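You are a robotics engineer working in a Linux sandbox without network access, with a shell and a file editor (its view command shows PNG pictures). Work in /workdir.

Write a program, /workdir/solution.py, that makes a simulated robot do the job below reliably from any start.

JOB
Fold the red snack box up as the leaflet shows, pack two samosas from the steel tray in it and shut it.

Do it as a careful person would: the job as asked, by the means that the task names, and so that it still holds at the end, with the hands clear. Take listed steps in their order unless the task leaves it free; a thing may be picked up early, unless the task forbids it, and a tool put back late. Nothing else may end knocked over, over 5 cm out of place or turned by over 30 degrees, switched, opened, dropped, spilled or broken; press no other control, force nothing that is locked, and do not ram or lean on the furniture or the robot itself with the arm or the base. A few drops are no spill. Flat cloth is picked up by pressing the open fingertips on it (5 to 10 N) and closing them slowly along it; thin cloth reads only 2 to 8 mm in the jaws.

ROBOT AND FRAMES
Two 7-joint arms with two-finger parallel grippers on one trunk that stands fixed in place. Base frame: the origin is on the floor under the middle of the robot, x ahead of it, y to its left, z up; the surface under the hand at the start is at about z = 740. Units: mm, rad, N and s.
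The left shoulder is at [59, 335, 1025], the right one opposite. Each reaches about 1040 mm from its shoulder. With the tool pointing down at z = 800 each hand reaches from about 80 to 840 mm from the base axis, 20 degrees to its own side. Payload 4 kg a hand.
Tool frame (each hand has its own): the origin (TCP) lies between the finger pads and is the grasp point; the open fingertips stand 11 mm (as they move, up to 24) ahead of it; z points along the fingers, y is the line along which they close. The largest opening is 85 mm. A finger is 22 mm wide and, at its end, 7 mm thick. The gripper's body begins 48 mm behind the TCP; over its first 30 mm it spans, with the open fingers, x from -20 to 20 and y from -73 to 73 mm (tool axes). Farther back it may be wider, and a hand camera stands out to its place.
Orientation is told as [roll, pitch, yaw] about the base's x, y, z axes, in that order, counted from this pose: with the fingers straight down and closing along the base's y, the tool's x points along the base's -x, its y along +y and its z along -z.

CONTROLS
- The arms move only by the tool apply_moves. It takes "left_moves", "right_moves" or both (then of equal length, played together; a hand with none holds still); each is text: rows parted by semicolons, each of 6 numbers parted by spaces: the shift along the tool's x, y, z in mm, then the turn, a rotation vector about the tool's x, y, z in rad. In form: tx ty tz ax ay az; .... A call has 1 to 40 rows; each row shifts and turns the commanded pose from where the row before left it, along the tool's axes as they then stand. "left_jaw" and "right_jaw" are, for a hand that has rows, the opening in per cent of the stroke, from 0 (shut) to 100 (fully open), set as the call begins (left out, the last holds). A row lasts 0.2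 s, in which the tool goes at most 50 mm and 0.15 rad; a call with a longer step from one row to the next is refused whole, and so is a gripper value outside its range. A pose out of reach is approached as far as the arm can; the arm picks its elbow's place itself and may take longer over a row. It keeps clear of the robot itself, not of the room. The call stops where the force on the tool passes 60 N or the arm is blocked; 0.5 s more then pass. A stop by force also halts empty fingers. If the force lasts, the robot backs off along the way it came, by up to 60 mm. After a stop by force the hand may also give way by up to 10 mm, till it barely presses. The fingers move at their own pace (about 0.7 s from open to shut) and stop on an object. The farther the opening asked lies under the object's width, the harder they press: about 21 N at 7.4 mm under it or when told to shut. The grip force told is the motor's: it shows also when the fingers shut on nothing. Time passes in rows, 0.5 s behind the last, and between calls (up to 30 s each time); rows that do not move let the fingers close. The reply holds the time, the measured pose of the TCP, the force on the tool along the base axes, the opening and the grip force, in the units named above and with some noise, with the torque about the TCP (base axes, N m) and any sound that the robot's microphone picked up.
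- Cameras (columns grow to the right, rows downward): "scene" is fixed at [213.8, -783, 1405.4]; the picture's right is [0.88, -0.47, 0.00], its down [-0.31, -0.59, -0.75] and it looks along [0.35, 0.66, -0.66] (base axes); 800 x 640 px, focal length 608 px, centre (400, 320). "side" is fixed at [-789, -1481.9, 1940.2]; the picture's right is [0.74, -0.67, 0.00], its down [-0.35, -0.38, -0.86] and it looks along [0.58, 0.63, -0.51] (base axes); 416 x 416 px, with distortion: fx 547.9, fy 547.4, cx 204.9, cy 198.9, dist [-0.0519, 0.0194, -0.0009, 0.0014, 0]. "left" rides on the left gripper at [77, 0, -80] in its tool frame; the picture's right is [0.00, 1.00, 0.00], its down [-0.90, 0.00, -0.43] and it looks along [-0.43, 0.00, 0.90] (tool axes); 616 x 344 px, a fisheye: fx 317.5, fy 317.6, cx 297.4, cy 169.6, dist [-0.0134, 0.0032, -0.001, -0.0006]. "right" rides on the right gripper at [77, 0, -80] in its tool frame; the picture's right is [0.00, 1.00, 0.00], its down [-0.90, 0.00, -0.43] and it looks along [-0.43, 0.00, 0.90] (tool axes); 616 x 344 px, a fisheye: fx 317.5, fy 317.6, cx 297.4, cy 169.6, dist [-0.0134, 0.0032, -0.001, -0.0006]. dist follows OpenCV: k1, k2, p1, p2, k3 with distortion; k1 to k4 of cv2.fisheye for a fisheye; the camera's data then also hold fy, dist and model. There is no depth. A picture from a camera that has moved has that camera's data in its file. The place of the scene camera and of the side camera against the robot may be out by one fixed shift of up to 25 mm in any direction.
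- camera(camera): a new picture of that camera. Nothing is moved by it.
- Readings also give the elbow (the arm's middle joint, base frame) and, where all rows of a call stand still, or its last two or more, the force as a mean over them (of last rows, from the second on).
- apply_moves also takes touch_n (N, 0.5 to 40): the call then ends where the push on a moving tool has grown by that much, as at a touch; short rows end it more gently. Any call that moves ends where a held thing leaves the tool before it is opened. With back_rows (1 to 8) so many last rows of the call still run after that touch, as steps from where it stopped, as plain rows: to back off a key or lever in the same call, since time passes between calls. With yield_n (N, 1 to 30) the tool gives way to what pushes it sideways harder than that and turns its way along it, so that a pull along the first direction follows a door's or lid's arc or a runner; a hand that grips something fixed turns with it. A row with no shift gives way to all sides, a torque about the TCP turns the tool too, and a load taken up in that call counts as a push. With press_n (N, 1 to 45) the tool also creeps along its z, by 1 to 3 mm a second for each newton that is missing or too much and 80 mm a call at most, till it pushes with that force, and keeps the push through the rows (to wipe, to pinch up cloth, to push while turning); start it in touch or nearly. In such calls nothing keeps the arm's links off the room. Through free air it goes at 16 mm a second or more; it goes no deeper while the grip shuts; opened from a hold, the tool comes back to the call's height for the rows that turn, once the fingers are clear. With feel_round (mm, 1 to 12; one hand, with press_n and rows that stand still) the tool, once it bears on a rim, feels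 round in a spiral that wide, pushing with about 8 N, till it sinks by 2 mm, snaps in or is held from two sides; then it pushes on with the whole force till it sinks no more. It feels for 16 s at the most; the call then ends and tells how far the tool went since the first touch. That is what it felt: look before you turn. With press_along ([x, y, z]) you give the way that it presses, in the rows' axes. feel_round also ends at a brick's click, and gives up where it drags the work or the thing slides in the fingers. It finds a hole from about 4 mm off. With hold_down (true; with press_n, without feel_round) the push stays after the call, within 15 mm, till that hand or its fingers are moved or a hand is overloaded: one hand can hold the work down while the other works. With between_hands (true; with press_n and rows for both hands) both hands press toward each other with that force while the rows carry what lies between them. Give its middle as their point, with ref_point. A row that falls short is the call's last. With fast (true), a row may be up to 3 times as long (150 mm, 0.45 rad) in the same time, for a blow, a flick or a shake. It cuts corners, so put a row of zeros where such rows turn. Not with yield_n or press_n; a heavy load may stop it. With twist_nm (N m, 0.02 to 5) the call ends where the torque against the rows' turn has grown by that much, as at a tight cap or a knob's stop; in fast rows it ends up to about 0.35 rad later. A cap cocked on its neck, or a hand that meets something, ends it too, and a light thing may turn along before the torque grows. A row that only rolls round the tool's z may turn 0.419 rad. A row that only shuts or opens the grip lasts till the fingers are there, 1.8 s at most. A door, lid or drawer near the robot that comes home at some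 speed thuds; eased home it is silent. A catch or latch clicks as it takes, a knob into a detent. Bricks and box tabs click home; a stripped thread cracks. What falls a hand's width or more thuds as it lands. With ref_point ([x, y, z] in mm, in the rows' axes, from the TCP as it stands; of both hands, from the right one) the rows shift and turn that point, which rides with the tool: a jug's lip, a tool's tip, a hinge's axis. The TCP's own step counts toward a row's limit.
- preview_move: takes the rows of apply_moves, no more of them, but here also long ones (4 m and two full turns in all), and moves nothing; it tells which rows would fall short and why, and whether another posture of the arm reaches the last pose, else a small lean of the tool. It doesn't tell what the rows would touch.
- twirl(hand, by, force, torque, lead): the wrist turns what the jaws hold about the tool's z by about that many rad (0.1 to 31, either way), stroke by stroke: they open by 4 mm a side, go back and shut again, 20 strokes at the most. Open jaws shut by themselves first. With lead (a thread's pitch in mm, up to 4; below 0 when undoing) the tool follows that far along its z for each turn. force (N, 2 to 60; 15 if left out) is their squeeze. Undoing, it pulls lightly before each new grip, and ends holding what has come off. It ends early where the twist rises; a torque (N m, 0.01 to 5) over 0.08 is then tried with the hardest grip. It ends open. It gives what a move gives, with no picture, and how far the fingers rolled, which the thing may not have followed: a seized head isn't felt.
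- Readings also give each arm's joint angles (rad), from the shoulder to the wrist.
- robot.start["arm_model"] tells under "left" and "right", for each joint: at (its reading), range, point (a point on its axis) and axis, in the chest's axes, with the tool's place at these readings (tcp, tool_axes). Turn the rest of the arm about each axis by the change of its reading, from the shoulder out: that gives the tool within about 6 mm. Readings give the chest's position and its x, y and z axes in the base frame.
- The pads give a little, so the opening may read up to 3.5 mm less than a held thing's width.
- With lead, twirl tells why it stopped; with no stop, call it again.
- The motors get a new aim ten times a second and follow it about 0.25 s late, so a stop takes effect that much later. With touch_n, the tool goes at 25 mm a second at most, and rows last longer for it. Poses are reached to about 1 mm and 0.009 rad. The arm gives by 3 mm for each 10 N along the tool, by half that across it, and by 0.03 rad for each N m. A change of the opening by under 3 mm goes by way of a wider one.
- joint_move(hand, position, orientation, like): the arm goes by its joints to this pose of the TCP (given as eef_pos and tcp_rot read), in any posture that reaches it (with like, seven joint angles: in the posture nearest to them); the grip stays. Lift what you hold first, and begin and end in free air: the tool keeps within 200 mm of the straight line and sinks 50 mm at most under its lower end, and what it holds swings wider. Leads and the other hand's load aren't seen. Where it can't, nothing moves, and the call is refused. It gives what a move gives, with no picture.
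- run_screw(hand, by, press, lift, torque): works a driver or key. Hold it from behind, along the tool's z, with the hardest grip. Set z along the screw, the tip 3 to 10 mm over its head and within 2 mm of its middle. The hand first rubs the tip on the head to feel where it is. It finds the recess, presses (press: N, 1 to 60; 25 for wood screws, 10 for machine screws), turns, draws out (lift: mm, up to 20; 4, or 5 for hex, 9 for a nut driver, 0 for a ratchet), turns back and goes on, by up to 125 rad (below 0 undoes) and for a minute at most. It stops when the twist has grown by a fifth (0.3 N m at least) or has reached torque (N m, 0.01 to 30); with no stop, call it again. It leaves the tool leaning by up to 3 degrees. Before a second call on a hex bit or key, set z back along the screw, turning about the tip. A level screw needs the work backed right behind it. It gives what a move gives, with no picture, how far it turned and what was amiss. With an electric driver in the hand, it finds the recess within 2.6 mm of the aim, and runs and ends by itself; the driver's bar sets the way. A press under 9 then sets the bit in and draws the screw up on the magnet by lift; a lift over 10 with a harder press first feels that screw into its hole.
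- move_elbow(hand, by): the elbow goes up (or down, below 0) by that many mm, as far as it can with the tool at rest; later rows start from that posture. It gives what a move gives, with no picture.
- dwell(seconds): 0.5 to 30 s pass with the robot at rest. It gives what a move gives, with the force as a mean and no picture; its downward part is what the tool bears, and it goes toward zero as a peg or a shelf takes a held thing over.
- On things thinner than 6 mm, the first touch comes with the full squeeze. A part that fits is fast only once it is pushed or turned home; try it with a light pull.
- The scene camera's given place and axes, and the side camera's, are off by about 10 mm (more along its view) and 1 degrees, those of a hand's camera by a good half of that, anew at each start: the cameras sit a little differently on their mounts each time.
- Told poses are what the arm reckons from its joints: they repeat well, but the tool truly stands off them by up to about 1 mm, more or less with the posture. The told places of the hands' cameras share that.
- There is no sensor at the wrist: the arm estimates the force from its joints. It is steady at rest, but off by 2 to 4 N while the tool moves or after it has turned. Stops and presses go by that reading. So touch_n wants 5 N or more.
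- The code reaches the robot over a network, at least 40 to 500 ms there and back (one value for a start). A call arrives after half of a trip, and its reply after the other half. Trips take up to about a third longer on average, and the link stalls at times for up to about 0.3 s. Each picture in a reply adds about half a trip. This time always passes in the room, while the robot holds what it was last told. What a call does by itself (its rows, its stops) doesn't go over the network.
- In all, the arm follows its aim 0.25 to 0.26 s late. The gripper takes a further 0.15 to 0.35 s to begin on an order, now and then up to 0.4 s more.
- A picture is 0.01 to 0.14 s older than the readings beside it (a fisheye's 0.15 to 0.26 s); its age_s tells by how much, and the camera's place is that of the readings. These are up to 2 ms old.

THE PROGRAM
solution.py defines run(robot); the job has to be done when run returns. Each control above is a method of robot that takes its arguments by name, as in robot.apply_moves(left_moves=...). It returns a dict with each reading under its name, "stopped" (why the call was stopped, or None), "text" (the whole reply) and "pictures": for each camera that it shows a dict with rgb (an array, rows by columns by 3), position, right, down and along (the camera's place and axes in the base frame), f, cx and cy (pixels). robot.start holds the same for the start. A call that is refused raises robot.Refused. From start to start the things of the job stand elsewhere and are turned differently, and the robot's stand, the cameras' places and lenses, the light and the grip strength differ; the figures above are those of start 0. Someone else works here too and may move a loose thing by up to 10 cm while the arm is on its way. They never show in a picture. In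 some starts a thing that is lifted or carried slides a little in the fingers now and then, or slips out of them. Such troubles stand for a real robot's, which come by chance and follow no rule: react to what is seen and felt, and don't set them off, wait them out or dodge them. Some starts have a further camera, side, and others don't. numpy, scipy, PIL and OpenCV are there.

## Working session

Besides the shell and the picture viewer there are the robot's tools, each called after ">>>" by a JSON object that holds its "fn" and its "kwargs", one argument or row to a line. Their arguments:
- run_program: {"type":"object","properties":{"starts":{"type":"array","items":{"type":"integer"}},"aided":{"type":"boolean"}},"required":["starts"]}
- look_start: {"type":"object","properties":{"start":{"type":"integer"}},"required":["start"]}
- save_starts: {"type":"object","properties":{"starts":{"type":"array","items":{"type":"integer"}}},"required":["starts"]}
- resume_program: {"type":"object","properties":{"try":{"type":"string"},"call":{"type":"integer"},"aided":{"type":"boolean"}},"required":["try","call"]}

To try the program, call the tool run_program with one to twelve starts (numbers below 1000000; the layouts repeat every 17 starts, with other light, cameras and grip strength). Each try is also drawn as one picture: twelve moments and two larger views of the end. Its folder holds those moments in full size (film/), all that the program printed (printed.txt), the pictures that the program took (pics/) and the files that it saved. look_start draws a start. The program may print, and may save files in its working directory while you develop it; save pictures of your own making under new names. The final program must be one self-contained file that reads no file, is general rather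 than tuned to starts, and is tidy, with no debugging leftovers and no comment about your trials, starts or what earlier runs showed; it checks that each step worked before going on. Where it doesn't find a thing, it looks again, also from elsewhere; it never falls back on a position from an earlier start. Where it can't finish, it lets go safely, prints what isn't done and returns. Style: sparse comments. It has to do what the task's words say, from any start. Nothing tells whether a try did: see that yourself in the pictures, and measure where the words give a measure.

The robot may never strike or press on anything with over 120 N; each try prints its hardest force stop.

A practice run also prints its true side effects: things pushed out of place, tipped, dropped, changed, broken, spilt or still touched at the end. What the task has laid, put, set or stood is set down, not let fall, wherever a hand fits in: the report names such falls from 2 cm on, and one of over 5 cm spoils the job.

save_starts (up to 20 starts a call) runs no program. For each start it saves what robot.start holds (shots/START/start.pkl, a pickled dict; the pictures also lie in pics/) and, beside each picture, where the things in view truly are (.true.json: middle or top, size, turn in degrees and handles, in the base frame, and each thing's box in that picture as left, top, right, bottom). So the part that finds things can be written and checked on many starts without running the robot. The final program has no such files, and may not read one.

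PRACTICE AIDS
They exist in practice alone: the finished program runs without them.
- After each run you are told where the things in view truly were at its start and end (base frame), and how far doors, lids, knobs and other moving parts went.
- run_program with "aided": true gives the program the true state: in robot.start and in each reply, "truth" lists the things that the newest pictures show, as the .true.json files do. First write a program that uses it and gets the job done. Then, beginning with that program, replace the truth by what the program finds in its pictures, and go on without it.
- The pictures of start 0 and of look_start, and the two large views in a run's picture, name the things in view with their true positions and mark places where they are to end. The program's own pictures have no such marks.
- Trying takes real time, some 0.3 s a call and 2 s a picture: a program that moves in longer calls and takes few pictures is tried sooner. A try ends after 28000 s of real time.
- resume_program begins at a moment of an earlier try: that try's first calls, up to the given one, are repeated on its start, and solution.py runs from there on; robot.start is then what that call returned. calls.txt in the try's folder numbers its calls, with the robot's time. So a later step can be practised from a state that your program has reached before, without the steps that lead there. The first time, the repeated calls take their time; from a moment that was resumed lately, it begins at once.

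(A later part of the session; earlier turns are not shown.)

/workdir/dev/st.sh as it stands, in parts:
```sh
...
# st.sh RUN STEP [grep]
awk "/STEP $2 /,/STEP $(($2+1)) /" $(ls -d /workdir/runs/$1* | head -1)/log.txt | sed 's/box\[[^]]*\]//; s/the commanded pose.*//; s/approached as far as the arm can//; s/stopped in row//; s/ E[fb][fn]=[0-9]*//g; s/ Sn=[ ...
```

>>> {"fn": "run_program", "kwargs": {
  "starts": [6,16,30,8],
  "aided": true
}}

```text
start 6: the program ran to its end; ended at 524 s after 237 calls; force stops 1, the hardest at 60 N; side effects: none; picture: runs/063_start6/film.png
truly, at the start (base frame, mm): red snack box middle [481.0, -151.0, 741.0], turned 161.0 degrees; samosa middle [358.0, 136.0, 753.0], turned -32.0 degrees; red snack box inside top [480.0, -152.0, 743.0], turned 161.0 degrees; samosa middle [416.0, 195.0, 753.0], turned 128.0 degrees; red snack box left back ear middle [558.0, -299.0, 741.0], turned to 0.0 degrees (shut 90.0, open 0.0); red snack box back wall middle [443.0, -261.0, 741.0], turned to -0.0 degrees (shut 90.0, open 0.0); red snack box left side middle [596.0, -190.0, 741.0], turned to 0.0 degrees (shut 90.0, open 0.0); leaflet middle [757.0, -223.0, 873.0], turned -101.0 degrees; red snack box left lid wing middle [511.0, -405.0, 741.0], turned to 0.0 degrees (shut 90.0, open 0.0); red snack box lid middle [407.0, -366.0, 741.0], turned to 0.0 degrees (shut 90.0, open 0.0); steel tray middle [388.0, 165.0, 745.0], turned -44.0 degrees; red snack box right back ear middle [329.0, -221.0, 741.0], turned to 0.0 degrees (shut 90.0, open 0.0); red snack box left front ear middle [634.0, -79.0, 741.0], turned to -0.0 degrees (shut 90.0, open 0.0); red snack box front wall middle [519.0, -41.0, 741.0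], turned to -0.0 degrees (shut 90.0, open 0.0); red snack box right side middle [366.0, -111.0, 741.0], turned to 0.0 degrees (shut 90.0, open 0.0); red snack box right lid wing middle [301.0, -333.0, 741.0], turned to 0.0 degrees (shut 90.0, open 0.0)
truly, at the end (base frame, mm): red snack box middle [474.0, -159.0, 742.0], turned 170.0 degrees; samosa middle [358.0, 136.0, 753.0], turned -32.0 degrees; red snack box inside top [473.0, -160.0, 743.0], turned 170.0 degrees; samosa middle [416.0, 195.0, 753.0], turned 128.0 degrees; red snack box left front ear middle [561.0, -78.0, 771.0], turned to 78.9 degrees (shut 90.0, open 0.0); red snack box left back ear middle [531.0, -259.0, 771.0], turned to 88.5 degrees (shut 90.0, open 0.0); red snack box inner wall middle [503.0, 11.0, 742.0], turned to 0.1 degrees (shut 90.0, open 0.0); red snack box wall top middle [498.0, -16.0, 742.0], turned to 0.6 degrees (shut 90.0, open 0.0); red snack box front wall middle [493.0, -44.0, 742.0], turned to -0.1 degrees (shut 90.0, open 0.0); red snack box back wall middle [454.0, -273.0, 742.0], turned to 0.0 degrees (shut 90.0, open 0.0); red snack box lid middle [435.0, -382.0, 741.0], turned to 0.0 degrees (shut 90.0, open 0.0); red snack box right front ear middle [419.0, -53.0, 770.0], turned to 78.0 degrees (shut 90.0, open 0.0); red snack box left lid wing middle [544.0, -405.0, 742.0], turned to 0.0 degrees (shut 90.0, open 0.0); red snack box right back ear middle [387.0, -230.0, 770.0], turned to 95.9 degrees (shut 90.0, open 0.0); red snack box left side middle [573.0, -176.0, 766.0], turned to 79.4 degrees (shut 90.0, open 0.0); red snack box lid flap middle [417.0, -487.0, 742.0], turned to 0.0 degrees (shut 90.0, open 0.0)
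truly, parts that move: red snack box left back ear turns from 90 (shut) to 0 (open) degrees: 0 at the start, -8.6 to 152 on the way, 88.5 at the end; red snack box back wall turns from 90 (shut) to 0 (open) degrees: -0 at the start, -0 to 0.3 on the way, 0 at the end; red snack box left side turns from 90 (shut) to 0 (open) degrees: 0 at the start, 0 to 138.7 on the way, 79.4 at the end; red snack box left lid wing turns from 90 (shut) to 0 (open) degrees: 0 at the start, 0 to 0.1 on the way, 0 at the end; red snack box lid turns from 90 (shut) to 0 (open) degrees: 0 at the start, -0.3 to 0 on the way, 0 at the end; red snack box right back ear turns from 90 (shut) to 0 (open) degrees: 0 at the start, -10.5 to 164.4 on the way, 95.9 at the end; red snack box left front ear turns from 90 (shut) to 0 (open) degrees: -0 at the start, -8.7 to 136.3 on the way, 78.9 at the end; red snack box front wall turns from 90 (shut) to 0 (open) degrees: -0 at the start, -0.2 to 0.7 on the way, -0.1 at the end
retry lift the front edge (3,)
retry lift the front edge (6,)
retreat at 221
retreat at 233
Stopped: could not lift the front edge. Not done: lift the front edge, roll the front wall, lock the front wall, raise the back wall, bend the far wing, bend the near wing, crease the near wing, crease the far wing, bend the flap, pack two samosas, shut the lid.

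start 16: the program ran to its end; ended at 477 s after 238 calls; force stops 0; side effects: none; picture: runs/063_start16/film.png
truly, at the start (base frame, mm): red snack box middle [426.0, -112.0, 741.0], turned -164.0 degrees; samosa middle [417.0, 172.0, 753.0], turned 30.0 degrees; red snack box inside top [426.0, -113.0, 743.0], turned -164.0 degrees; samosa middle [393.0, 252.0, 753.0], turned -170.0 degrees; red snack box back wall middle [457.0, -224.0, 741.0], turned to -0.0 degrees (shut 90.0, open 0.0); red snack box left back ear middle [574.0, -190.0, 741.0], turned to 0.0 degrees (shut 90.0, open 0.0); steel tray middle [406.0, 213.0, 745.0], turned 18.0 degrees; red snack box lid middle [488.0, -330.0, 741.0], turned to 0.0 degrees (shut 90.0, open 0.0); red snack box left lid wing middle [596.0, -303.0, 741.0], turned to 0.0 degrees (shut 90.0, open 0.0); red snack box left side middle [542.0, -79.0, 741.0], turned to 0.0 degrees (shut 90.0, open 0.0); leaflet middle [734.0, -87.0, 873.0], turned -90.0 degrees; red snack box right back ear middle [341.0, -256.0, 741.0], turned to 0.0 degrees (shut 90.0, open 0.0); red baby t-shirt middle [673.0, 317.0, 760.0], its own corners (two of the hem, then the upper outer ends) [[629.0, 338.0, 741.0], [661.0, 335.0, 742.0], [611.0, 348.0, 743.0], [704.0, 263.0, 741.0]], the middle of its top edge [680.0, 386.0, 742.0], 28% lying open; red snack box right lid wing middle [382.0, -364.0, 741.0], turned to 0.0 degrees (shut 90.0, open 0.0); red snack box right side middle [309.0, -145.0, 741.0], turned to 0.0 degrees (shut 90.0, open 0.0); red snack box lid flap middle [517.0, -433.0, 741.0], turned to 0.0 degrees (shut 90.0, open 0.0)
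truly, at the end (base frame, mm): red snack box middle [432.0, -118.0, 742.0], turned -175.0 degrees; samosa middle [421.0, 154.0, 753.0], turned 30.0 degrees; red snack box inside top [432.0, -120.0, 743.0], turned -175.0 degrees; samosa middle [396.0, 233.0, 753.0], turned -170.0 degrees; red snack box left front ear middle [496.0, -18.0, 771.0], turned to 78.7 degrees (shut 90.0, open 0.0); red snack box left back ear middle [514.0, -199.0, 771.0], turned to 89.3 degrees (shut 90.0, open 0.0); red snack box inner wall middle [416.0, 53.0, 742.0], turned to 0.2 degrees (shut 90.0, open 0.0); red snack box wall top middle [419.0, 26.0, 742.0], turned to -0.1 degrees (shut 90.0, open 0.0); red snack box front wall middle [422.0, -2.0, 742.0], turned to -0.1 degrees (shut 90.0, open 0.0); red snack box back wall middle [443.0, -234.0, 742.0], turned to 0.0 degrees (shut 90.0, open 0.0); red snack box lid middle [453.0, -344.0, 741.0], turned to 0.0 degrees (shut 90.0, open 0.0); red snack box left lid wing middle [564.0, -337.0, 742.0], turned to 0.0 degrees (shut 90.0, open 0.0); red snack box right front ear middle [352.0, -31.0, 770.0], turned to 77.6 degrees (shut 90.0, open 0.0); red snack box right back ear middle [367.0, -210.0, 770.0], turned to 94.9 degrees (shut 90.0, open 0.0); red snack box left side middle [533.0, -109.0, 766.0], turned to 79.5 degrees (shut 90.0, open 0.0); steel tray middle [409.0, 196.0, 745.0], turned 18.0 degrees
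truly, parts that move: red snack box back wall turns from 90 (shut) to 0 (open) degrees: -0 at the start, -0 to 0.3 on the way, 0 at the end; red snack box left back ear turns from 90 (shut) to 0 (open) degrees: 0 at the start, -9 to 153.7 on the way, 89.3 at the end; red snack box lid turns from 90 (shut) to 0 (open) degrees: 0 at the start, -0.3 to 0 on the way, 0 at the end; red snack box left lid wing turns from 90 (shut) to 0 (open) degrees: 0 at the start, 0 to 0 on the way, 0 at the end; red snack box left side turns from 90 (shut) to 0 (open) degrees: 0 at the start, 0 to 138.9 on the way, 79.5 at the end; red snack box right back ear turns from 90 (shut) to 0 (open) degrees: 0 at the start, -12.6 to 163 on the way, 94.9 at the end; red snack box right lid wing turns from 90 (shut) to 0 (open) degrees: 0 at the start, 0 to 0.1 on the way, 0.1 at the end; red snack box right side turns from 90 (shut) to 0 (open) degrees: 0 at the start, 0 to 140.6 on the way, 81.4 at the end
retry lift the front edge (3,)
retry lift the front edge (6,)
retreat at 234
Stopped: could not lift the front edge. Not done: lift the front edge, roll the front wall, lock the front wall, raise the back wall, bend the far wing, bend the near wing, crease the near wing, crease the far wing, bend the flap, pack two samosas, shut the lid.

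start 30: the program ran to its end; ended at 102 s after 42 calls; force stops 1, the hardest at 60 N; side effects: none; picture: runs/063_start30/film.png
truly, at the start (base frame, mm): red snack box middle [329.0, -44.0, 741.0], turned -178.0 degrees; samosa middle [449.0, 274.0, 753.0], turned 26.0 degrees; red snack box inside top [329.0, -46.0, 743.0], turned -178.0 degrees; samosa middle [429.0, 354.0, 753.0], turned -174.0 degrees; red snack box left side middle [451.0, -39.0, 741.0], turned to 0.0 degrees (shut 90.0, open 0.0); steel tray middle [440.0, 316.0, 745.0], turned 14.0 degrees; red snack box back wall middle [334.0, -160.0, 741.0], turned to -0.0 degrees (shut 90.0, open 0.0); red snack box front wall middle [325.0, 72.0, 741.0], turned to -0.0 degrees (shut 90.0, open 0.0); red snack box left back ear middle [455.0, -155.0, 741.0], turned to 0.0 degrees (shut 90.0, open 0.0); red snack box left front ear middle [446.0, 78.0, 741.0], turned to -0.0 degrees (shut 90.0, open 0.0); red snack box wall top middle [324.0, 100.0, 741.0], turned to -0.0 degrees (shut 90.0, open 0.0); red baby t-shirt middle [673.0, 417.0, 760.0], its own corners (two of the hem, then the upper outer ends) [[629.0, 438.0, 741.0], [661.0, 434.0, 742.0], [611.0, 447.0, 743.0], [704.0, 363.0, 741.0]], the middle of its top edge [681.0, 486.0, 742.0], 28% lying open; red snack box right side middle [208.0, -48.0, 741.0], turned to 0.0 degrees (shut 90.0, open 0.0); red snack box inner wall middle [323.0, 128.0, 741.0], turned to 0.0 degrees (shut 90.0, open 0.0); red snack box right back ear middle [213.0, -164.0, 741.0], turned to 0.0 degrees (shut 90.0, open 0.0); red snack box right front ear middle [204.0, 69.0, 741.0], turned to -0.0 degrees (shut 90.0, open 0.0)
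truly, at the end (base frame, mm): red snack box middle [399.0, -45.0, 742.0], turned -180.0 degrees; samosa middle [449.0, 274.0, 753.0], turned 26.0 degrees; red snack box inside top [399.0, -47.0, 743.0], turned -180.0 degrees; samosa middle [429.0, 354.0, 753.0], turned -174.0 degrees; red snack box inner wall middle [399.0, 126.0, 743.0], turned to -0.0 degrees (shut 90.0, open 0.0); red snack box wall top middle [399.0, 99.0, 742.0], turned to -0.0 degrees (shut 90.0, open 0.0); red snack box front wall middle [399.0, 71.0, 742.0], turned to 0.8 degrees (shut 90.0, open 0.0); red snack box back wall middle [399.0, -161.0, 742.0], turned to -0.1 degrees (shut 90.0, open 0.0); red snack box lid middle [399.0, -272.0, 742.0], turned to 0.1 degrees (shut 90.0, open 0.0); red snack box right front ear middle [278.0, 72.0, 742.0], turned to 1.2 degrees (shut 90.0, open 0.0); red snack box right lid wing middle [288.0, -276.0, 742.0], turned to -0.1 degrees (shut 90.0, open 0.0); red snack box right back ear middle [278.0, -161.0, 742.0], turned to 0.1 degrees (shut 90.0, open 0.0); red snack box left lid wing middle [510.0, -276.0, 742.0], turned to 0.0 degrees (shut 90.0, open 0.0); red snack box left back ear middle [520.0, -161.0, 742.0], turned to -0.0 degrees (shut 90.0, open 0.0); red snack box left front ear middle [520.0, 72.0, 742.0], turned to 0.1 degrees (shut 90.0, open 0.0); red snack box lid flap middle [399.0, -379.0, 742.0], turned to 0.0 degrees (shut 90.0, open 0.0)
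truly, parts that move: red snack box left side turns from 90 (shut) to 0 (open) degrees: 0 at the start, 0 to 0 on the way, 0 at the end; red snack box back wall turns from 90 (shut) to 0 (open) degrees: -0 at the start, -0.1 to -0 on the way, -0.1 at the end; red snack box front wall turns from 90 (shut) to 0 (open) degrees: -0 at the start, -0 to 0.8 on the way, 0.8 at the end; red snack box left back ear turns from 90 (shut) to 0 (open) degrees: 0 at the start, 0 to 0 on the way, -0 at the end; red snack box left front ear turns from 90 (shut) to 0 (open) degrees: -0 at the start, -0 to 0.1 on the way, 0.1 at the end; red snack box wall top turns from 90 (shut) to 0 (open) degrees: -0 at the start, -0 to -0 on the way, -0 at the end; red snack box right side turns from 90 (shut) to 0 (open) degrees: 0 at the start, 0 to 0.1 on the way, 0.1 at the end; red snack box inner wall turns from 90 (shut) to 0 (open) degrees: 0 at the start, 0 to 0 on the way, -0 at the end
retreat at 38
Stopped: stopped in row 10 (left hand): the force on the tool passed its limit at 60 N (the readings are from after the stop); the commanded pose is now the measured one. Not done: raise the near side, raise the far side, turn the far back ear in, turn the near back ear in, turn the far front ear in, turn the near front ear in, lift the front edge, roll the front wall, lock the front wall, raise the back wall, bend the far wing, bend the near wing, crease the near wing, crease the far wing, bend the flap, pack two samosas, shut the lid.

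start 8: the program ran to its end; ended at 613 s after 247 calls; force stops 2, the hardest at 60 N; side effects: none; picture: runs/063_start8/film.png
truly, at the start (base frame, mm): red snack box middle [480.0, -325.0, 741.0], turned 168.0 degrees; samosa middle [480.0, 34.0, 753.0], turned -41.0 degrees; red snack box inside top [480.0, -327.0, 743.0], turned 168.0 degrees; samosa middle [526.0, 104.0, 753.0], turned 159.0 degrees; red snack box back wall middle [456.0, -439.0, 741.0], turned to -0.0 degrees (shut 90.0, open 0.0); red snack box right side middle [362.0, -299.0, 741.0], turned to 0.0 degrees (shut 90.0, open 0.0); red snack box right back ear middle [338.0, -412.0, 741.0], turned to 0.0 degrees (shut 90.0, open 0.0); red snack box left side middle [599.0, -351.0, 741.0], turned to 0.0 degrees (shut 90.0, open 0.0); red snack box left back ear middle [574.0, -464.0, 741.0], turned to 0.0 degrees (shut 90.0, open 0.0); red snack box front wall middle [505.0, -211.0, 741.0], turned to -0.0 degrees (shut 90.0, open 0.0); steel tray middle [501.0, 69.0, 745.0], turned 147.0 degrees; red snack box lid middle [432.0, -547.0, 741.0], turned to 0.0 degrees (shut 90.0, open 0.0); red snack box wall top middle [511.0, -184.0, 741.0], turned to -0.0 degrees (shut 90.0, open 0.0); red snack box right front ear middle [387.0, -184.0, 741.0], turned to -0.0 degrees (shut 90.0, open 0.0); red snack box left front ear middle [624.0, -236.0, 741.0], turned to -0.0 degrees (shut 90.0, open 0.0); red snack box right lid wing middle [323.0, -527.0, 741.0], turned to 0.0 degrees (shut 90.0, open 0.0)
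truly, at the end (base frame, mm): red snack box middle [455.0, -331.0, 742.0], turned 172.0 degrees; samosa middle [480.0, 34.0, 753.0], turned -41.0 degrees; red snack box inside top [455.0, -333.0, 743.0], turned 172.0 degrees; samosa middle [526.0, 104.0, 753.0], turned 159.0 degrees; red snack box left front ear middle [540.0, -247.0, 771.0], turned to 77.8 degrees (shut 90.0, open 0.0); red snack box left back ear middle [517.0, -429.0, 771.0], turned to 89.0 degrees (shut 90.0, open 0.0); red snack box right front ear middle [396.0, -228.0, 770.0], turned to 78.1 degrees (shut 90.0, open 0.0); red snack box inner wall middle [477.0, -161.0, 742.0], turned to 0.1 degrees (shut 90.0, open 0.0); red snack box wall top middle [474.0, -188.0, 742.0], turned to -0.0 degrees (shut 90.0, open 0.0); red snack box front wall middle [470.0, -216.0, 742.0], turned to -0.1 degrees (shut 90.0, open 0.0); red snack box back wall middle [439.0, -446.0, 741.0], turned to 0.0 degrees (shut 90.0, open 0.0); red snack box lid middle [425.0, -556.0, 741.0], turned to -0.0 degrees (shut 90.0, open 0.0); red snack box left lid wing middle [535.0, -574.0, 742.0], turned to 0.0 degrees (shut 90.0, open 0.0); red snack box right back ear middle [371.0, -409.0, 770.0], turned to 90.1 degrees (shut 90.0, open 0.0); red snack box left side middle [555.0, -344.0, 766.0], turned to 78.9 degrees (shut 90.0, open 0.0); red snack box right side middle [356.0, -318.0, 766.0], turned to 81.6 degrees (shut 90.0, open 0.0)
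truly, parts that move: red snack box back wall turns from 90 (shut) to 0 (open) degrees: -0 at the start, -0 to 0.3 on the way, 0 at the end; red snack box right side turns from 90 (shut) to 0 (open) degrees: 0 at the start, 0 to 140.5 on the way, 81.6 at the end; red snack box right back ear turns from 90 (shut) to 0 (open) degrees: 0 at the start, -12.4 to 154.4 on the way, 90.1 at the end; red snack box left side turns from 90 (shut) to 0 (open) degrees: 0 at the start, -0.1 to 138.5 on the way, 78.9 at the end; red snack box left back ear turns from 90 (shut) to 0 (open) degrees: 0 at the start, -8.2 to 153.5 on the way, 89 at the end; red snack box front wall turns from 90 (shut) to 0 (open) degrees: -0 at the start, -0.2 to 0.1 on the way, -0.1 at the end; red snack box lid turns from 90 (shut) to 0 (open) degrees: 0 at the start, -0.3 to 0 on the way, -0 at the end; red snack box wall top turns from 90 (shut) to 0 (open) degrees: -0 at the start, -0 to 2 on the way, -0 at the end
retreat at 179
retry lift the front edge (3,)
retreat at 207
retry lift the front edge (6,)
retreat at 243
Stopped: could not lift the front edge. Not done: lift the front edge, roll the front wall, lock the front wall, raise the back wall, bend the far wing, bend the near wing, crease the near wing, crease the far wing, bend the flap, pack two samosas, shut the lid.
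```

```bash
cd /workdir; for s in 6 8; do awk '/STEP 6 /,/RETRY/' runs/063_start$s/log.txt | sed 's/the commanded pose.*//; s/approached as far as the arm can//; s/ E[fb][fn]=[0-9]*//g; s/ S[fn]=[0-9]*//g; s/^  #//' | grep -E 'hold|lift_front|RETR' | cut -c1-210 | head -13; done; echo; sed -n '1,400p' runs/063_start30/log.txt | tail -n 14 | cut -c1-200; grep -A9 PLACE runs/061_start30/log.txt | head -11 | cut -c1-160
```

```text
163 hold:658 r[  0. 152.  65.] F[ 0. -1.  1.] o0  box[ 1.2  1.  -0.2] 
164 hold:659 r[ -0. 151.  16.] F[-1.  1.  0.] o0  box[ 1.2  1.  -0.2] 
165 hold:660 r[  1. 151.   6.] F[-0. -1.  3.] o0  box[ 1.2  1.  -0.2] 
166 hold:667 r[  1. 151.   5.] F[ 0. -4. 41.] o0 T=1 box[ 1.2  1.  -0.2] 
167 lift_front:820 l[ -0. 210. 100.] F[ 0. -0. -0.] o0  box[ 1.2  1.  -0.2] 
171 lift_front:822 l[  0. 211.   9.] F[1. 1. 0.] o0  box[ 1.3  0.9 -0.1] 
172 lift_front:823 l[  1. 205.  -0.] F[-4. 18.  4.] o0  box[ 1.3  0.9 -0.1] 
173 lift_front:824 l[  2. 183.  44.] F[ 0. 13. -0.] o0  box[ 1.  -2.4 -0.1] 
174 lift_front:825 l[  2. 183.  44.] F[ 1. 14.  0.] o0  box[ 1.  -2.4 -0.1] 
175 lift_front:826 l[  1. 211. 101.] F[ 1.  1. -2.] o0  box[ 1.  -2.2 -0.1] 
RETRY 6
164 hold:658 r[ -1. 152.  66.] F[ 1.  1. -1.] o0  box[0.4 0.1 0.1] 
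165 hold:659 r[  0. 151.  15.] F[-1. -2.  1.] o0  box[0.4 0.1 0.1] 
166 hold:660 r[  0. 151.   6.] F[-0. -0.  0.] o0  box[0.4 0.1 0.1] 
167 hold:667 r[  0. 151.   5.] F[ 2. -5. 40.] o0 T=1 box[0.4 0.1 0.1] 
168 lift_front:820 l[ -0. 210. 100.] F[-1.  2.  0.] o0  box[0.4 0.1 0.1] 
172 lift_front:822 l[ -0. 211.   8.] F[-0.  1.  1.] o0  box[0.3 0.4 0.1] 
173 lift_front:823 l[  2. 205.   0.] F[-7. 24.  8.] o0  box[0.3 0.4 0.1] 
174 lift_front:824 l[  3. 177.  49.] F[-1.  9.  8.] o0  box[ 0.1 -3.8 -0.2] 
175 lift_front:825 l[  4. 178.  50.] F[-2. 10.  9.] o0  box[ 0.1 -3.8 -0.2] 
176 lift_front:826 l[ -0. 210. 101.] F[-1.  2.  1.] o0  box[ 0.1 -3.8 -0.2] 
RETREAT <run_path>.Blocked: stopped in row 6 (right hand): the force on the tool passed its limit at 60 N (the readings are from after the stop) (hand on the other arm); 
RETRY 6

PLACE [329.4 -44.9   1.8] [84 -2] [416.2 -43.6  -0.2] [16. 36.]
  #31 push_blank:1170 l[-112.   49.  129.] F[ 3. -2.  3.] o0  box[0.  1.3 0.3] 
  #32 push_blank:1170 r[ -99. -240.  129.] F[-3.  0. -3.] o0  box[0.  1.3 0.3] 
  #33 look:685 r[ -99. -240.  129.] F[-3.  1. -3.] o0  box[0.  1.3 0.3] 
LOOK #35  err[-0.5 -1.5 -0.2]  sup 0.83/131
  #36 push_blank:1174 l[-158.   50.   -2.] F[ 1. -3.  2.] o0  box[0.5 1.5 0.2] 
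  #37 push_blank:1174 r[-145. -239.    1.] F[-3.  2.  4.] o0  box[0.5 1.5 0.2] 
  #38 push_blank:1175 l[-118.   52.    2.] F[ 0. -4.  5.] o14 F=1 Efn=1 box[69.9 -2.5 -2. ] stopped in row 10 (left hand): the force on the tool passed its limit at 60 N (the readings are from after t
RETREAT <run_path>.Blocked: stopped in row 10 (left hand): the force on the tool passed its limit at 60 N (the readings are from after the stop); the commanded pose is now the measured one
  #39 retreat:1353 r[ -61. -237.   56.] F[-2.  0. -0.] o0  box[69.9 -2.5 -2. ] 
  #40 retreat:1353 l[-104.   52.   59.] F[ 1. -2.  0.] o0  box[69.9 -2.5 -2. ] 
  #41 home:645 r[  51. -171.  196.] F[-4.  0.  0.] o0  box[69.9 -2.5 -2. ] 
  #42 home:645 l[ 50. 161. 195.] F[ 1. -2. -0.] o0  box[70.  -2.6 -1.9] 
END 42 {'Sf': 0.0, 'B': -0.1, 'F': 0.8, 'Ebf': -0.0, 'Eff': 0.1, 'T': -0.0, 'Sn': 0.1, 'I': -0.0, 'Ebn': 0.1, 'Efn': 1.2, 'Lid': 0.1, 'Tk': 0.0, 'Wf': 0.0, 'Wn': -0.1}
PLACE [329.4 -44.8   1.9] [80 -6] [417.8 -46.6  -4.1] [12. 36.]
  #31 push_blank:1138 l[-112.   49.  129.] F[ 1. -2. -0.] o0  box[0.  1.2 0.3] 
  #32 push_blank:1138 r[-100. -239.  130.] F[-3.  1. -1.] o0  box[0.  1.2 0.3] 
  #33 look:685 r[-100. -239.  130.] F[-3.  2. -1.] o0  box[0.  1.2 0.3] 
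LOOK #35  err[-0.3 -1.5 -0.2]  sup 0.82/131
  #36 push_blank:1142 l[-158.   52.   -1.] F[ 0. -2.  1.] o0  box[0.4 1.4 0.2] 
  #37 push_blank:1142 r[-144. -239.    1.] F[-0.  5.  7.] o0  box[0.4 1.4 0.2] 
  #38 push_blank:1143 l[-48.  61.  90.] F[ 2. -2.  0.] o0  box[71.3  4.5 -1.9] 
  #39 home:645 l[ 49. 161. 196.] F[ 1. -2.  0.] o0  box[-18.2   7.    4.1] 
  #40 home:645 r[  50. -170.  197.] F[-3. -1.  0.] o0  box[-18.2   7.    4.2] 
--
```

```bash
cd /workdir && wc -l src/*.py && cat src/a_head.py src/b_model.py
```

```text
   54 src/a_head.py
  128 src/b_model.py
  253 src/c_vision.py
  306 src/d_rig.py
  330 src/e_steps.py
  320 src/f_job.py
 1391 total
"""Fold the snack box as its leaflet shows, pack two samosas and shut the lid.

Box frame: origin in the middle of the base, u across the box (away from the robot),
v towards the front wall, h up from the table. Lengths in mm, angles in degrees.
"""
from collections import namedtuple
from contextlib import suppress
from functools import partial

import cv2
import numpy as np
from scipy.spatial.transform import Rotation

LEFT, RIGHT = 'left', 'right'
HANDS = (LEFT, RIGHT)
TABLE = 740.0
DEG = np.pi / 180
DOWN = np.diag([-1.0, 1.0, -1.0])


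class Failed(Exception):
    """A step could not be done."""


def rot(axis, angle):
    x, y, z = axis
    k = np.array([[0, -z, y], [z, 0, -x], [-y, x, 0]])
    return np.eye(3) + np.sin(angle * DEG) * k + (1 - np.cos(angle * DEG)) * k @ k


def rx(angle):
    return rot((1, 0, 0), angle)


def ry(angle):
    return rot((0, 1, 0), angle)


def rz(angle):
    return rot((0, 0, 1), angle)


def unit(angle):
    return np.array([np.cos(angle * DEG), np.sin(angle * DEG)])


def normed(v):
    return v / (np.linalg.norm(v, axis=-1, keepdims=True) + 1e-12)


def dot(a, b):
    return (a * b).sum(-1)


# ---------------------------------------------------------------- the box

CARD = 3.0
WALL = 49.0
SIDE_U, EAR_V, END_V, WING_U, LID = 96.5, 88.3, 91.6, 92.1, 172.6
TOP = 6.8


def strip(v0, w0, v1, w1):
    return [(-w0, v0), (w0, v0), (w1, v1), (-w1, v1)]


def blank():
    """Panels as name: (parent, a point of the crease, its axis, outline in the flat blank)."""
    front, back = END_V + WALL, -END_V - WALL
    panels = {
        'base': (None, (0, 0), (0, 0), strip(-END_V, SIDE_U, END_V, SIDE_U)),
        'front': ('base', (0, END_V), (1, 0), strip(END_V, 96.5, front, 96.5)),
        'top': ('front', (0, front), (1, 0), strip(front, 92.3, front + TOP, 92.3)),
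        'inner': ('top', (0, front + TOP), (1, 0), strip(front + TOP, 92.3, 195.6, 92.3)),
        'back': ('base', (0, -END_V), (-1, 0), strip(-END_V, 96.5, back, 96.5)),
        'lid': ('back', (0, back), (-1, 0), strip(back, WING_U, back - LID, WING_U)),
        'flap': ('lid', (0, back - LID), (-1, 0), strip(back - LID, 86.6, -353.8, 76.6)),
    }
    side = [(SIDE_U, -EAR_V), (145.5, -EAR_V), (145.5, EAR_V), (SIDE_U, EAR_V)]
    wing = [(WING_U + d, back - s) for s, d in
            ((5, 0), (8, 9), (15, 20), (26, 29), (49, 41), (149, 41), (166, 0))]
    for s in (1, -1):
        panels['side', s] = ('base', (s * SIDE_U, 0), (0, -s), np.multiply(side, (s, 1)))
        panels['wing', s] = ('lid', (s * WING_U, 0), (0, -s), np.multiply(wing, (s, 1)))
        for e, end in ((1, 149), (-1, 143.7)):
            ear = [(99.5, EAR_V), (143.7, EAR_V), (143.7, end - 19), (133, end), (99.5, end)]
            panels['ear', s, e] = (('side', s), (0, e * EAR_V), (e, 0), np.multiply(ear, (s, e)))
    return panels


class Panel:
    def __init__(self, parent, point, axis, outline):
        self.parent = parent
        self.point, self.axis = np.r_[point, 0.0], np.r_[axis, 0.0]
        corners = np.array(outline, float)
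        edges = np.roll(corners, -1, 0) - corners
        out = normed(edges[:, ::-1] * (1, -1))
        self.out = out * np.sign(dot(corners - corners.mean(0), out))[:, None]
        self.reach = dot(corners, self.out)
        marks = []
        for corner, edge, out in zip(corners, edges, self.out):
            n = max(1, int(np.linalg.norm(edge) / 6))
            marks += [np.r_[corner + edge * (k + 0.5) / n, normed(edge), out] for k in range(n)]
        self.marks = np.array(marks)


PANELS = {name: Panel(*spec) for name, spec in blank().items()}
NAMES = list(PANELS)
STATE = ['x', 'y', 'turn'] + NAMES[1:]
CARRIES = np.eye(len(NAMES), dtype=bool)
for child, name in enumerate(NAMES[1:], 1):
    CARRIES[:, child] |= CARRIES[:, NAMES.index(PANELS[name].parent)]
WOOD, GREY, RED = 0, 1, 2


class Box:
    """Place of the base and the angle of every crease."""

    def __init__(self, values):
        self.values = np.array(values, float)
        self.origin = np.r_[self.values[:2], TABLE]
        self.axes = rz(self.values[2])
        frames = {'base': (self.axes, self.origin + (0, 0, CARD / 2))}
        for name in NAMES[1:]:
            panel = PANELS[name]
            R, t = frames[panel.parent]
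            Q = R @ rot(panel.axis, self[name])
            frames[name] = Q, t + (R - Q) @ panel.point
        self.frames = frames

    def __getitem__(self, key):
        return self.values[STATE.index(key)]

    def changed(self, changes):
        values = self.values.copy()
        for key, value in changes.items():
            values[STATE.index(key)] = value
        return Box(values)

    def world(self, point):
        return self.origin + np.asarray(point, float) @ self.axes.T

    def local(self, point):
        return (np.asarray(point, float) - self.origin) @ self.axes

    def cast(self, eye, points):
        """Colour and panel that the rays from eye through points meet first."""
        depth = np.full(len(points), np.inf)
        colour, owner = np.full(len(points), WOOD), np.full(len(points), -1)
        for k, (name, panel) in enumerate(PANELS.items()):
            R, t = self.frames[name]
            o, d = (eye - t) @ R, (points - eye) @ R
            face = np.sign(o[2]) * CARD / 2
            for w, tone in ((face, GREY if face > 0 else RED), (-face, WOOD)):
                s = (w - o[2]) / (d[:, 2] + 1e-9)
                hit = ((o[:2] + s[:, None] * d[:, :2]) @ panel.out.T < panel.reach + 0.01).all(1)
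                hit &= (s > 0) & (s < depth)
                depth[hit], colour[hit], owner[hit] = s[hit], tone, k
        return colour, owner

    def outline(self, eye, pixel):
        """Points on the borders of grey or red faces that show against another colour."""
        parts = []
        for k, (name, panel) in enumerate(PANELS.items()):
            R, t = self.frames[name]
            face = np.sign((eye - t) @ R[:, 2]) * CARD / 2
            m = panel.marks
            parts.append(np.c_[m[:, :2] @ R[:, :2].T + t + face * R[:, 2], m[:, 2:4] @ R[:, :2].T,
                               m[:, 4:] @ R[:, :2].T, np.tile((k, GREY if face > 0 else RED), (len(m), 1))])
        m = np.vstack(parts)
        points, owner, colour = m[:, :3], m[:, 9].astype(int), m[:, 10].astype(int)
        across = normed(np.cross(points - eye, m[:, 3:6]))
        step = np.maximum(np.linalg.norm(points - eye, axis=1) * pixel, 0.8)
        across *= (np.sign(dot(across, m[:, 6:9])) * step)[:, None]
        keep = np.arange(len(points))
        for k in (-1, 4.5, 1.5, -3.5):
            seen, first = self.cast(eye, points[keep] + k * across[keep])
            same = seen == colour[keep]
            keep = keep[same & (first == owner[keep]) if k == -1 else same == (k < 0)]
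        return points[keep], across[keep], owner[keep], colour[keep]
```

```bash
cd /workdir && cat src/d_rig.py
```

```text
# ---------------------------------------------------------------- moving

CLOSED = (0, 0, 24.2)
OPEN = 85.0
NEAREST, FARTHEST, WRIST_BEND = 268, 700, 108
YAW_GAP = {LEFT: -30, RIGHT: 20}
PARK = {LEFT: (380, 380, 1050), RIGHT: (380, -480, 1050)}


class Blocked(Exception):
    """A move ended early."""


class OutOfReach(Blocked):
    """The arm fell short of a row."""


class Unseen(Blocked):
    """The pictures do not show the box."""


class Moved(Exception):
    """The box is no longer where it was."""


class Slipped(Exception):
    """A move ended because something left the fingers."""


def attitude(yaw, slant=0, lean=0):
    """Hand turned by yaw, its wrist tipped by slant towards +u and by lean towards +v."""
    return rx(-lean) @ ry(slant) @ rz(yaw)


def parked(hand):
    return np.array(PARK[hand], float), rz(180) @ DOWN


def pad(side, opening):
    """The end of one finger's pad, in the tool frame."""
    return 0, side * opening / 2, tip_length(opening)


def room(hand, pose):
    """How far the wrist stays inside the arm's reach, and short of the end of its bend."""
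    distance = np.linalg.norm(pose[0] - WRIST * pose[1][:, 2] - SHOULDER[hand])
    return min(FARTHEST - distance, distance - NEAREST, 3 * (WRIST_BEND - abs(posture(hand, pose)[5])))


def posture(hand, pose, swivel=15):
    """Joint angles for a pose, with the elbow up and the wrist unflipped."""
    s = -1 if hand == LEFT else 1
    w = pose[0] - WRIST * pose[1][:, 2] - SHOULDER[hand]
    n, w = np.clip(np.linalg.norm(w), UPPER_ARM - FOREARM + 1, UPPER_ARM + FOREARM - 1), normed(w)
    lift = np.arccos((UPPER_ARM ** 2 + n * n - FOREARM ** 2) / (2 * UPPER_ARM * n))
    bend = np.arccos((n * n - UPPER_ARM ** 2 - FOREARM ** 2) / (2 * UPPER_ARM * FOREARM)) / DEG
    y = rot(w, swivel * s) @ normed(np.cross((0, 0, 1), w))
    z = np.cos(lift) * w + np.sin(lift) * np.cross(w, y)
    upper = np.c_[np.cross(y, z), y, z]
    shoulder, wrist = (Rotation.from_matrix(m).as_euler('ZYZ', degrees=True)
                       for m in (upper, (upper @ ry(bend)).T @ pose[1] @ rz(180)))
    if abs(wrist[0]) > 90:
        wrist = wrist * (1, -1, 1) + (180, 0, 180)
    return (np.r_[shoulder, bend, wrist] * (s, 1, -s, 1, -s, 1, -s) + 180) % 360 - 180


def tilt_and_yaw(hand, R):
    """The yaw is counted so that turning never crosses the gap of the last joint."""
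    axis = np.cross((0, 0, 1), -R[:, 2])
    tilt = normed(axis) * np.arctan2(np.linalg.norm(axis), -R[2, 2])
    rest = Rotation.from_rotvec(-tilt).as_matrix() @ R @ DOWN
    return np.r_[tilt / DEG, (np.arctan2(rest[1, 0], rest[0, 0]) / DEG - YAW_GAP[hand]) % 360 + YAW_GAP[hand]]


def between(hand, a, b, step, turn):
    """Poses from a to b in rows of at most step mm and turn degrees."""
    q0, q1 = tilt_and_yaw(hand, a[1]), tilt_and_yaw(hand, b[1])
    if abs(q1[3] - q0[3]) > 320:
        q1[3] -= 360 * np.sign(q1[3] - q0[3])
    angle = np.linalg.norm(q1[:3] - q0[:3]) + abs(q1[3] - q0[3])
    n = max(1, int(np.ceil(max(np.linalg.norm(b[0] - a[0]) / step, angle / turn))))
    return [(p, Rotation.from_rotvec(q[:3] * DEG).as_matrix() @ rz(q[3]) @ DOWN)
            for p, q in zip(np.linspace(a[0], b[0], n + 1), np.linspace(q0, q1, n + 1))][1:]


def as_rows(poses):
    return '; '.join('%.3f %.3f %.3f %.5f %.5f %.5f' % (
        *(b[0] - a[0]) @ a[1], *Rotation.from_matrix(a[1].T @ b[1]).as_rotvec()) for a, b in zip(poses, poses[1:]))


class Rig:
    """The two hands, their cameras and what is known of the box."""

    def __init__(self, robot):
        self.robot, self.reading = robot, robot.start
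        self.aim = {hand: self.measured(hand) for hand in HANDS}
        self.mounts = {camera: np.zeros(6) for camera in HANDS + ('scene',)}
        self.box = self.fit = self.holder = self.held = self.mover = None
        self.clicks = self.packed = self.tries = 0
        self.locked = {}

    def measured(self, hand):
        return tool_pose(self.reading, hand)

    def opening(self, hand):
        return self.reading[hand + '_opening']

    def force(self, hand):
        return np.array(self.reading[hand + '_contact_force']) @ self.box.axes

    def tip(self, hand, tip=CLOSED):
        p, R = self.measured(hand)
        return self.box.local(p + R @ tip)

    def at(self, point, turn, tip=CLOSED):
        """The pose that puts the tool's point tip at a point of the box frame."""
        R = self.box.axes @ turn @ DOWN
        return self.box.world(point) - R @ tip, R

    def shifted(self, hand, shift):
        return self.aim[hand][0] + self.box.axes @ shift, self.aim[hand][1]

    def easiest(self, hand, options, poses):
        """The first option whose poses are well within reach, else the one nearest to that."""
        rooms = [min(0, *(room(hand, pose) for pose in poses(option))) for option in options]
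        return options[int(np.argmax(rooms))]

    def note(self, reply):
        self.reading = reply
        self.clicks += reply['text'].count('click')

    def sync(self, hand):
        self.aim[hand] = self.measured(hand)

    def wait(self, seconds):
        self.note(self.robot.dwell(seconds=seconds))

    def play(self, paths, **options):
        """Runs the rows of one or both hands; True if a touch ended them."""
        for k in range(0, len(next(iter(paths.values()))), 40):
            chunk = {hand: path[k:k + 40] for hand, path in paths.items()}
            rows = {hand + '_moves': as_rows([self.aim[hand]] + path) for hand, path in chunk.items()}
            self.note(self.robot.apply_moves(**rows, **options))
            text, stopped = self.reading['text'], self.reading['stopped']
            short = 'out of reach' in text
            for hand, path in chunk.items():
                self.aim[hand] = self.measured(hand) if stopped or short or 'press_n' in options else path[-1]
            if 'left the tool' in text:
                raise Slipped()
            if short:
                raise OutOfReach('a place is out of reach')
            if stopped and not {'touch_n', 'press_n'} & set(options):
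                raise Blocked(stopped)
            if stopped:
                return True
        return False

    def move(self, hand, *poses, step=40, turn=8, jaw=None, **options):
        if jaw is not None:
            options[hand + '_jaw'] = float(np.clip(100 * jaw / OPEN, 0, 100))
        self.mover, path = hand, [self.aim[hand]]
        for pose in poses:
            path += between(hand, path[-1], pose, step, turn)
        try:
            return self.play({hand: path[1:]}, **options)
        except Slipped:
            nearest = np.argmin([np.linalg.norm(p - self.aim[hand][0]) for p, _ in path])
            return self.move(hand, *path[min(nearest + 1, len(path) - 1):], step=step, turn=turn, **options)

    def shift(self, hand, shift, **options):
        return self.move(hand, self.shifted(hand, shift), **options)

    def jaw(self, hand, opening, rows=4, **options):
        self.move(hand, *[self.aim[hand]] * rows, jaw=opening, **options)

    def travel(self, hand, *poses, **options):
        """A move through free air; afterwards the aim is where the hand really is."""
        try:
            self.move(hand, *poses, poses[-1], poses[-1], **options)
        except OutOfReach:
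            self.move(hand, *poses[-1:] * 3, **options)
        self.sync(hand)

    def straighten(self, hand, pose=None):
        """Takes the arm by its joints into its plain posture, if it has strayed from that."""
        target = pose or self.aim[hand]
        plain = posture(hand, target)
        if pose or np.abs(np.array(self.reading[hand + '_joint angles']) / DEG - plain).max() > 50:
            angles = Rotation.from_matrix(target[1] @ DOWN).as_euler('xyz')
            self.note(self.robot.joint_move(hand=hand, position=target[0].tolist(), orientation=angles.tolist(),
                                            like=(plain * DEG).tolist()))
            self.sync(hand)

    def viewpoint(self, hand, point, height, yaw=180, lean=0):
        def pose(option):
            return self.at((*point, 0), attitude(yaw, option[0], lean + option[1]), (0, 0, height))
        return pose(self.easiest(hand, [(0, 0), (-10, 0), (-10, 8), (-20, 10), (-25, 20)], lambda o: [pose(o)]))

    def lookout(self, hand, endwise=False):
        """A pose at the hand's own end of the box, with the camera looking across the box or along it."""
        u, v, yaw = {LEFT: ((50, 160, 180), (-40, 130, 250)), RIGHT: ((50, -170, 180), (-40, -190, 100))}[hand][endwise]
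        return self.viewpoint(hand, (u, v), 340 if hand == RIGHT and self.box['back'] > 15 else 220, yaw)

    def home(self, hand):
        if hand == self.holder:
            self.let_go()
        pose = self.lookout(hand)
        top, now = (self.box.local(p[0])[2] for p in (pose, self.aim[hand]))
        try:
            self.travel(hand, self.shifted(hand, (0, 0, np.clip(top - now, 0, top - 110))), pose)
            self.straighten(hand)
        except OutOfReach:
            self.straighten(hand, pose)

    def hold(self, hand, point, lean, force, preload=(0, 0)):
        """Presses the base on the table with shut fingers, pushing sideways by preload newtons."""
        if self.holder == hand and self.held == (point, lean, force, preload):
            return
        if self.holder:
            self.let_go() if self.holder == hand else self.home(self.holder)
        slant = self.easiest(hand, (0, -10, 10, -20, -30), lambda s: [self.at((*point, 0), attitude(180, s, lean))])
        turn = attitude(180, slant, lean)
        self.travel(hand, self.at((*point, 100), turn), self.at((*point, 65), turn), jaw=0)
        if (self.move(hand, self.at((*point, 16), turn), step=5, touch_n=12)
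                or not self.shift(hand, (0, 0, -22), step=3, touch_n=5) or self.tip(hand)[2] > 14):
            raise Blocked('no base under the hand')
        self.holder, self.held = hand, (point, lean, force, preload)
        inward = normed((SHOULDER[hand] - self.aim[hand][0]) * (1, 1, 0)) @ self.box.axes
        down = self.aim[hand][1].T @ (0, 0, -1)
        for share in (1, 0.8, 0.6):
            self.strain = share * (inward * force / 6 + np.r_[preload, 0] / 1.3)
            if not self.move(hand, *[self.aim[hand]] * 4, *[self.shifted(hand, self.strain)] * 5,
                             press_n=share * force, hold_down=True, press_along=down.tolist()):
                break

    def let_go(self):
        hand, self.holder = self.holder, None
        self.travel(hand, *[self.shifted(hand, (0, 0, up) - self.strain) for up in (0, 10, 20, 30, 90)])

    def view(self, camera):
        picture = self.robot.camera(camera=camera)['pictures'][camera]
        return View(camera, picture, self.reading).mount(self.mounts[camera])

    def look(self, expected=None, others=(), views=()):
        """Measures the box anew and returns how far it has moved.

        Expected angles are for creases just bent; others are what else may have come of that.
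        """
        expected = expected or {}
        self.wait(0.5)
        views = [*views, *map(self.view, HANDS)]
        guess = self.box.changed({**expected, **self.locked})
        spread = [10, 10, 4] + [0.05 if k in self.locked else 12 if k in expected else 4 if abs(guess[k]) > 3 else 1
                                for k in STATE[3:]]

        def match(box):
            return sum(view.match(box) for view in views)

        def worth(fit):
            surprise = max(abs(fit.box[k] - angle) for k, angle in expected.items())
            return match(fit.box) + 2 * fit.score() - min(surprise, 25)

        fit = Fit(views, guess, spread, self.mounts)
        if others:
            place = dict(zip(STATE[:3], fit.box.values))
            rivals = [self.box] + [guess.changed(other) for other in others]
            rivals = [max(box, box.changed(place), key=match) for box in rivals]
            fit = max([fit] + [Fit(views, box, spread, self.mounts) for box in sorted(rivals, key=match)[-3:]], key=worth)
        if fit.support()[0] < 0.6:
            places = search_box(views, fit.box, np.array((132, 132)), guess['turn'] + np.arange(-30, 31, 5))
            fit = max([fit] + [Fit(views, box, spread, self.mounts) for box in places], key=Fit.score)
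        self.fit = fit
        if fit.support()[0] < 0.45:
            raise Unseen('the box is not to be seen')
        moved = np.linalg.norm(fit.box.origin - self.box.origin)
        self.box = fit.box
        return moved

    def look_twice(self, expected, others):
        """Like look, but each free hand looks from two places."""
        self.wait(0.5)
        free = [hand for hand in HANDS if hand != self.holder]
        views = [self.view(hand) for hand in free]
        for hand in free:
            self.travel(hand, self.lookout(hand, endwise=True))
        self.look(expected, others, views)

    def inspect(self, expected, others):
        """Looks at the box; if it is not there, all cameras search the table for it."""
        try:
            self.look_twice(expected, others)
        except Unseen:
            for hand in HANDS:
                self.home(hand)
                self.travel(hand, parked(hand))
            self.wait(0.5)
            self.box = search_box([self.view(camera) for camera in self.mounts], self.box.changed(self.locked),
                                  np.array((252, 300)), range(-72, 73, 6))[0]
            for hand in HANDS:
                self.home(hand)
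            self.look_twice(expected, others)

    def confirm(self):
        """Looks again just before the work, which is begun anew if the box lies elsewhere."""
        if self.look() > 12:
            raise Moved()
```

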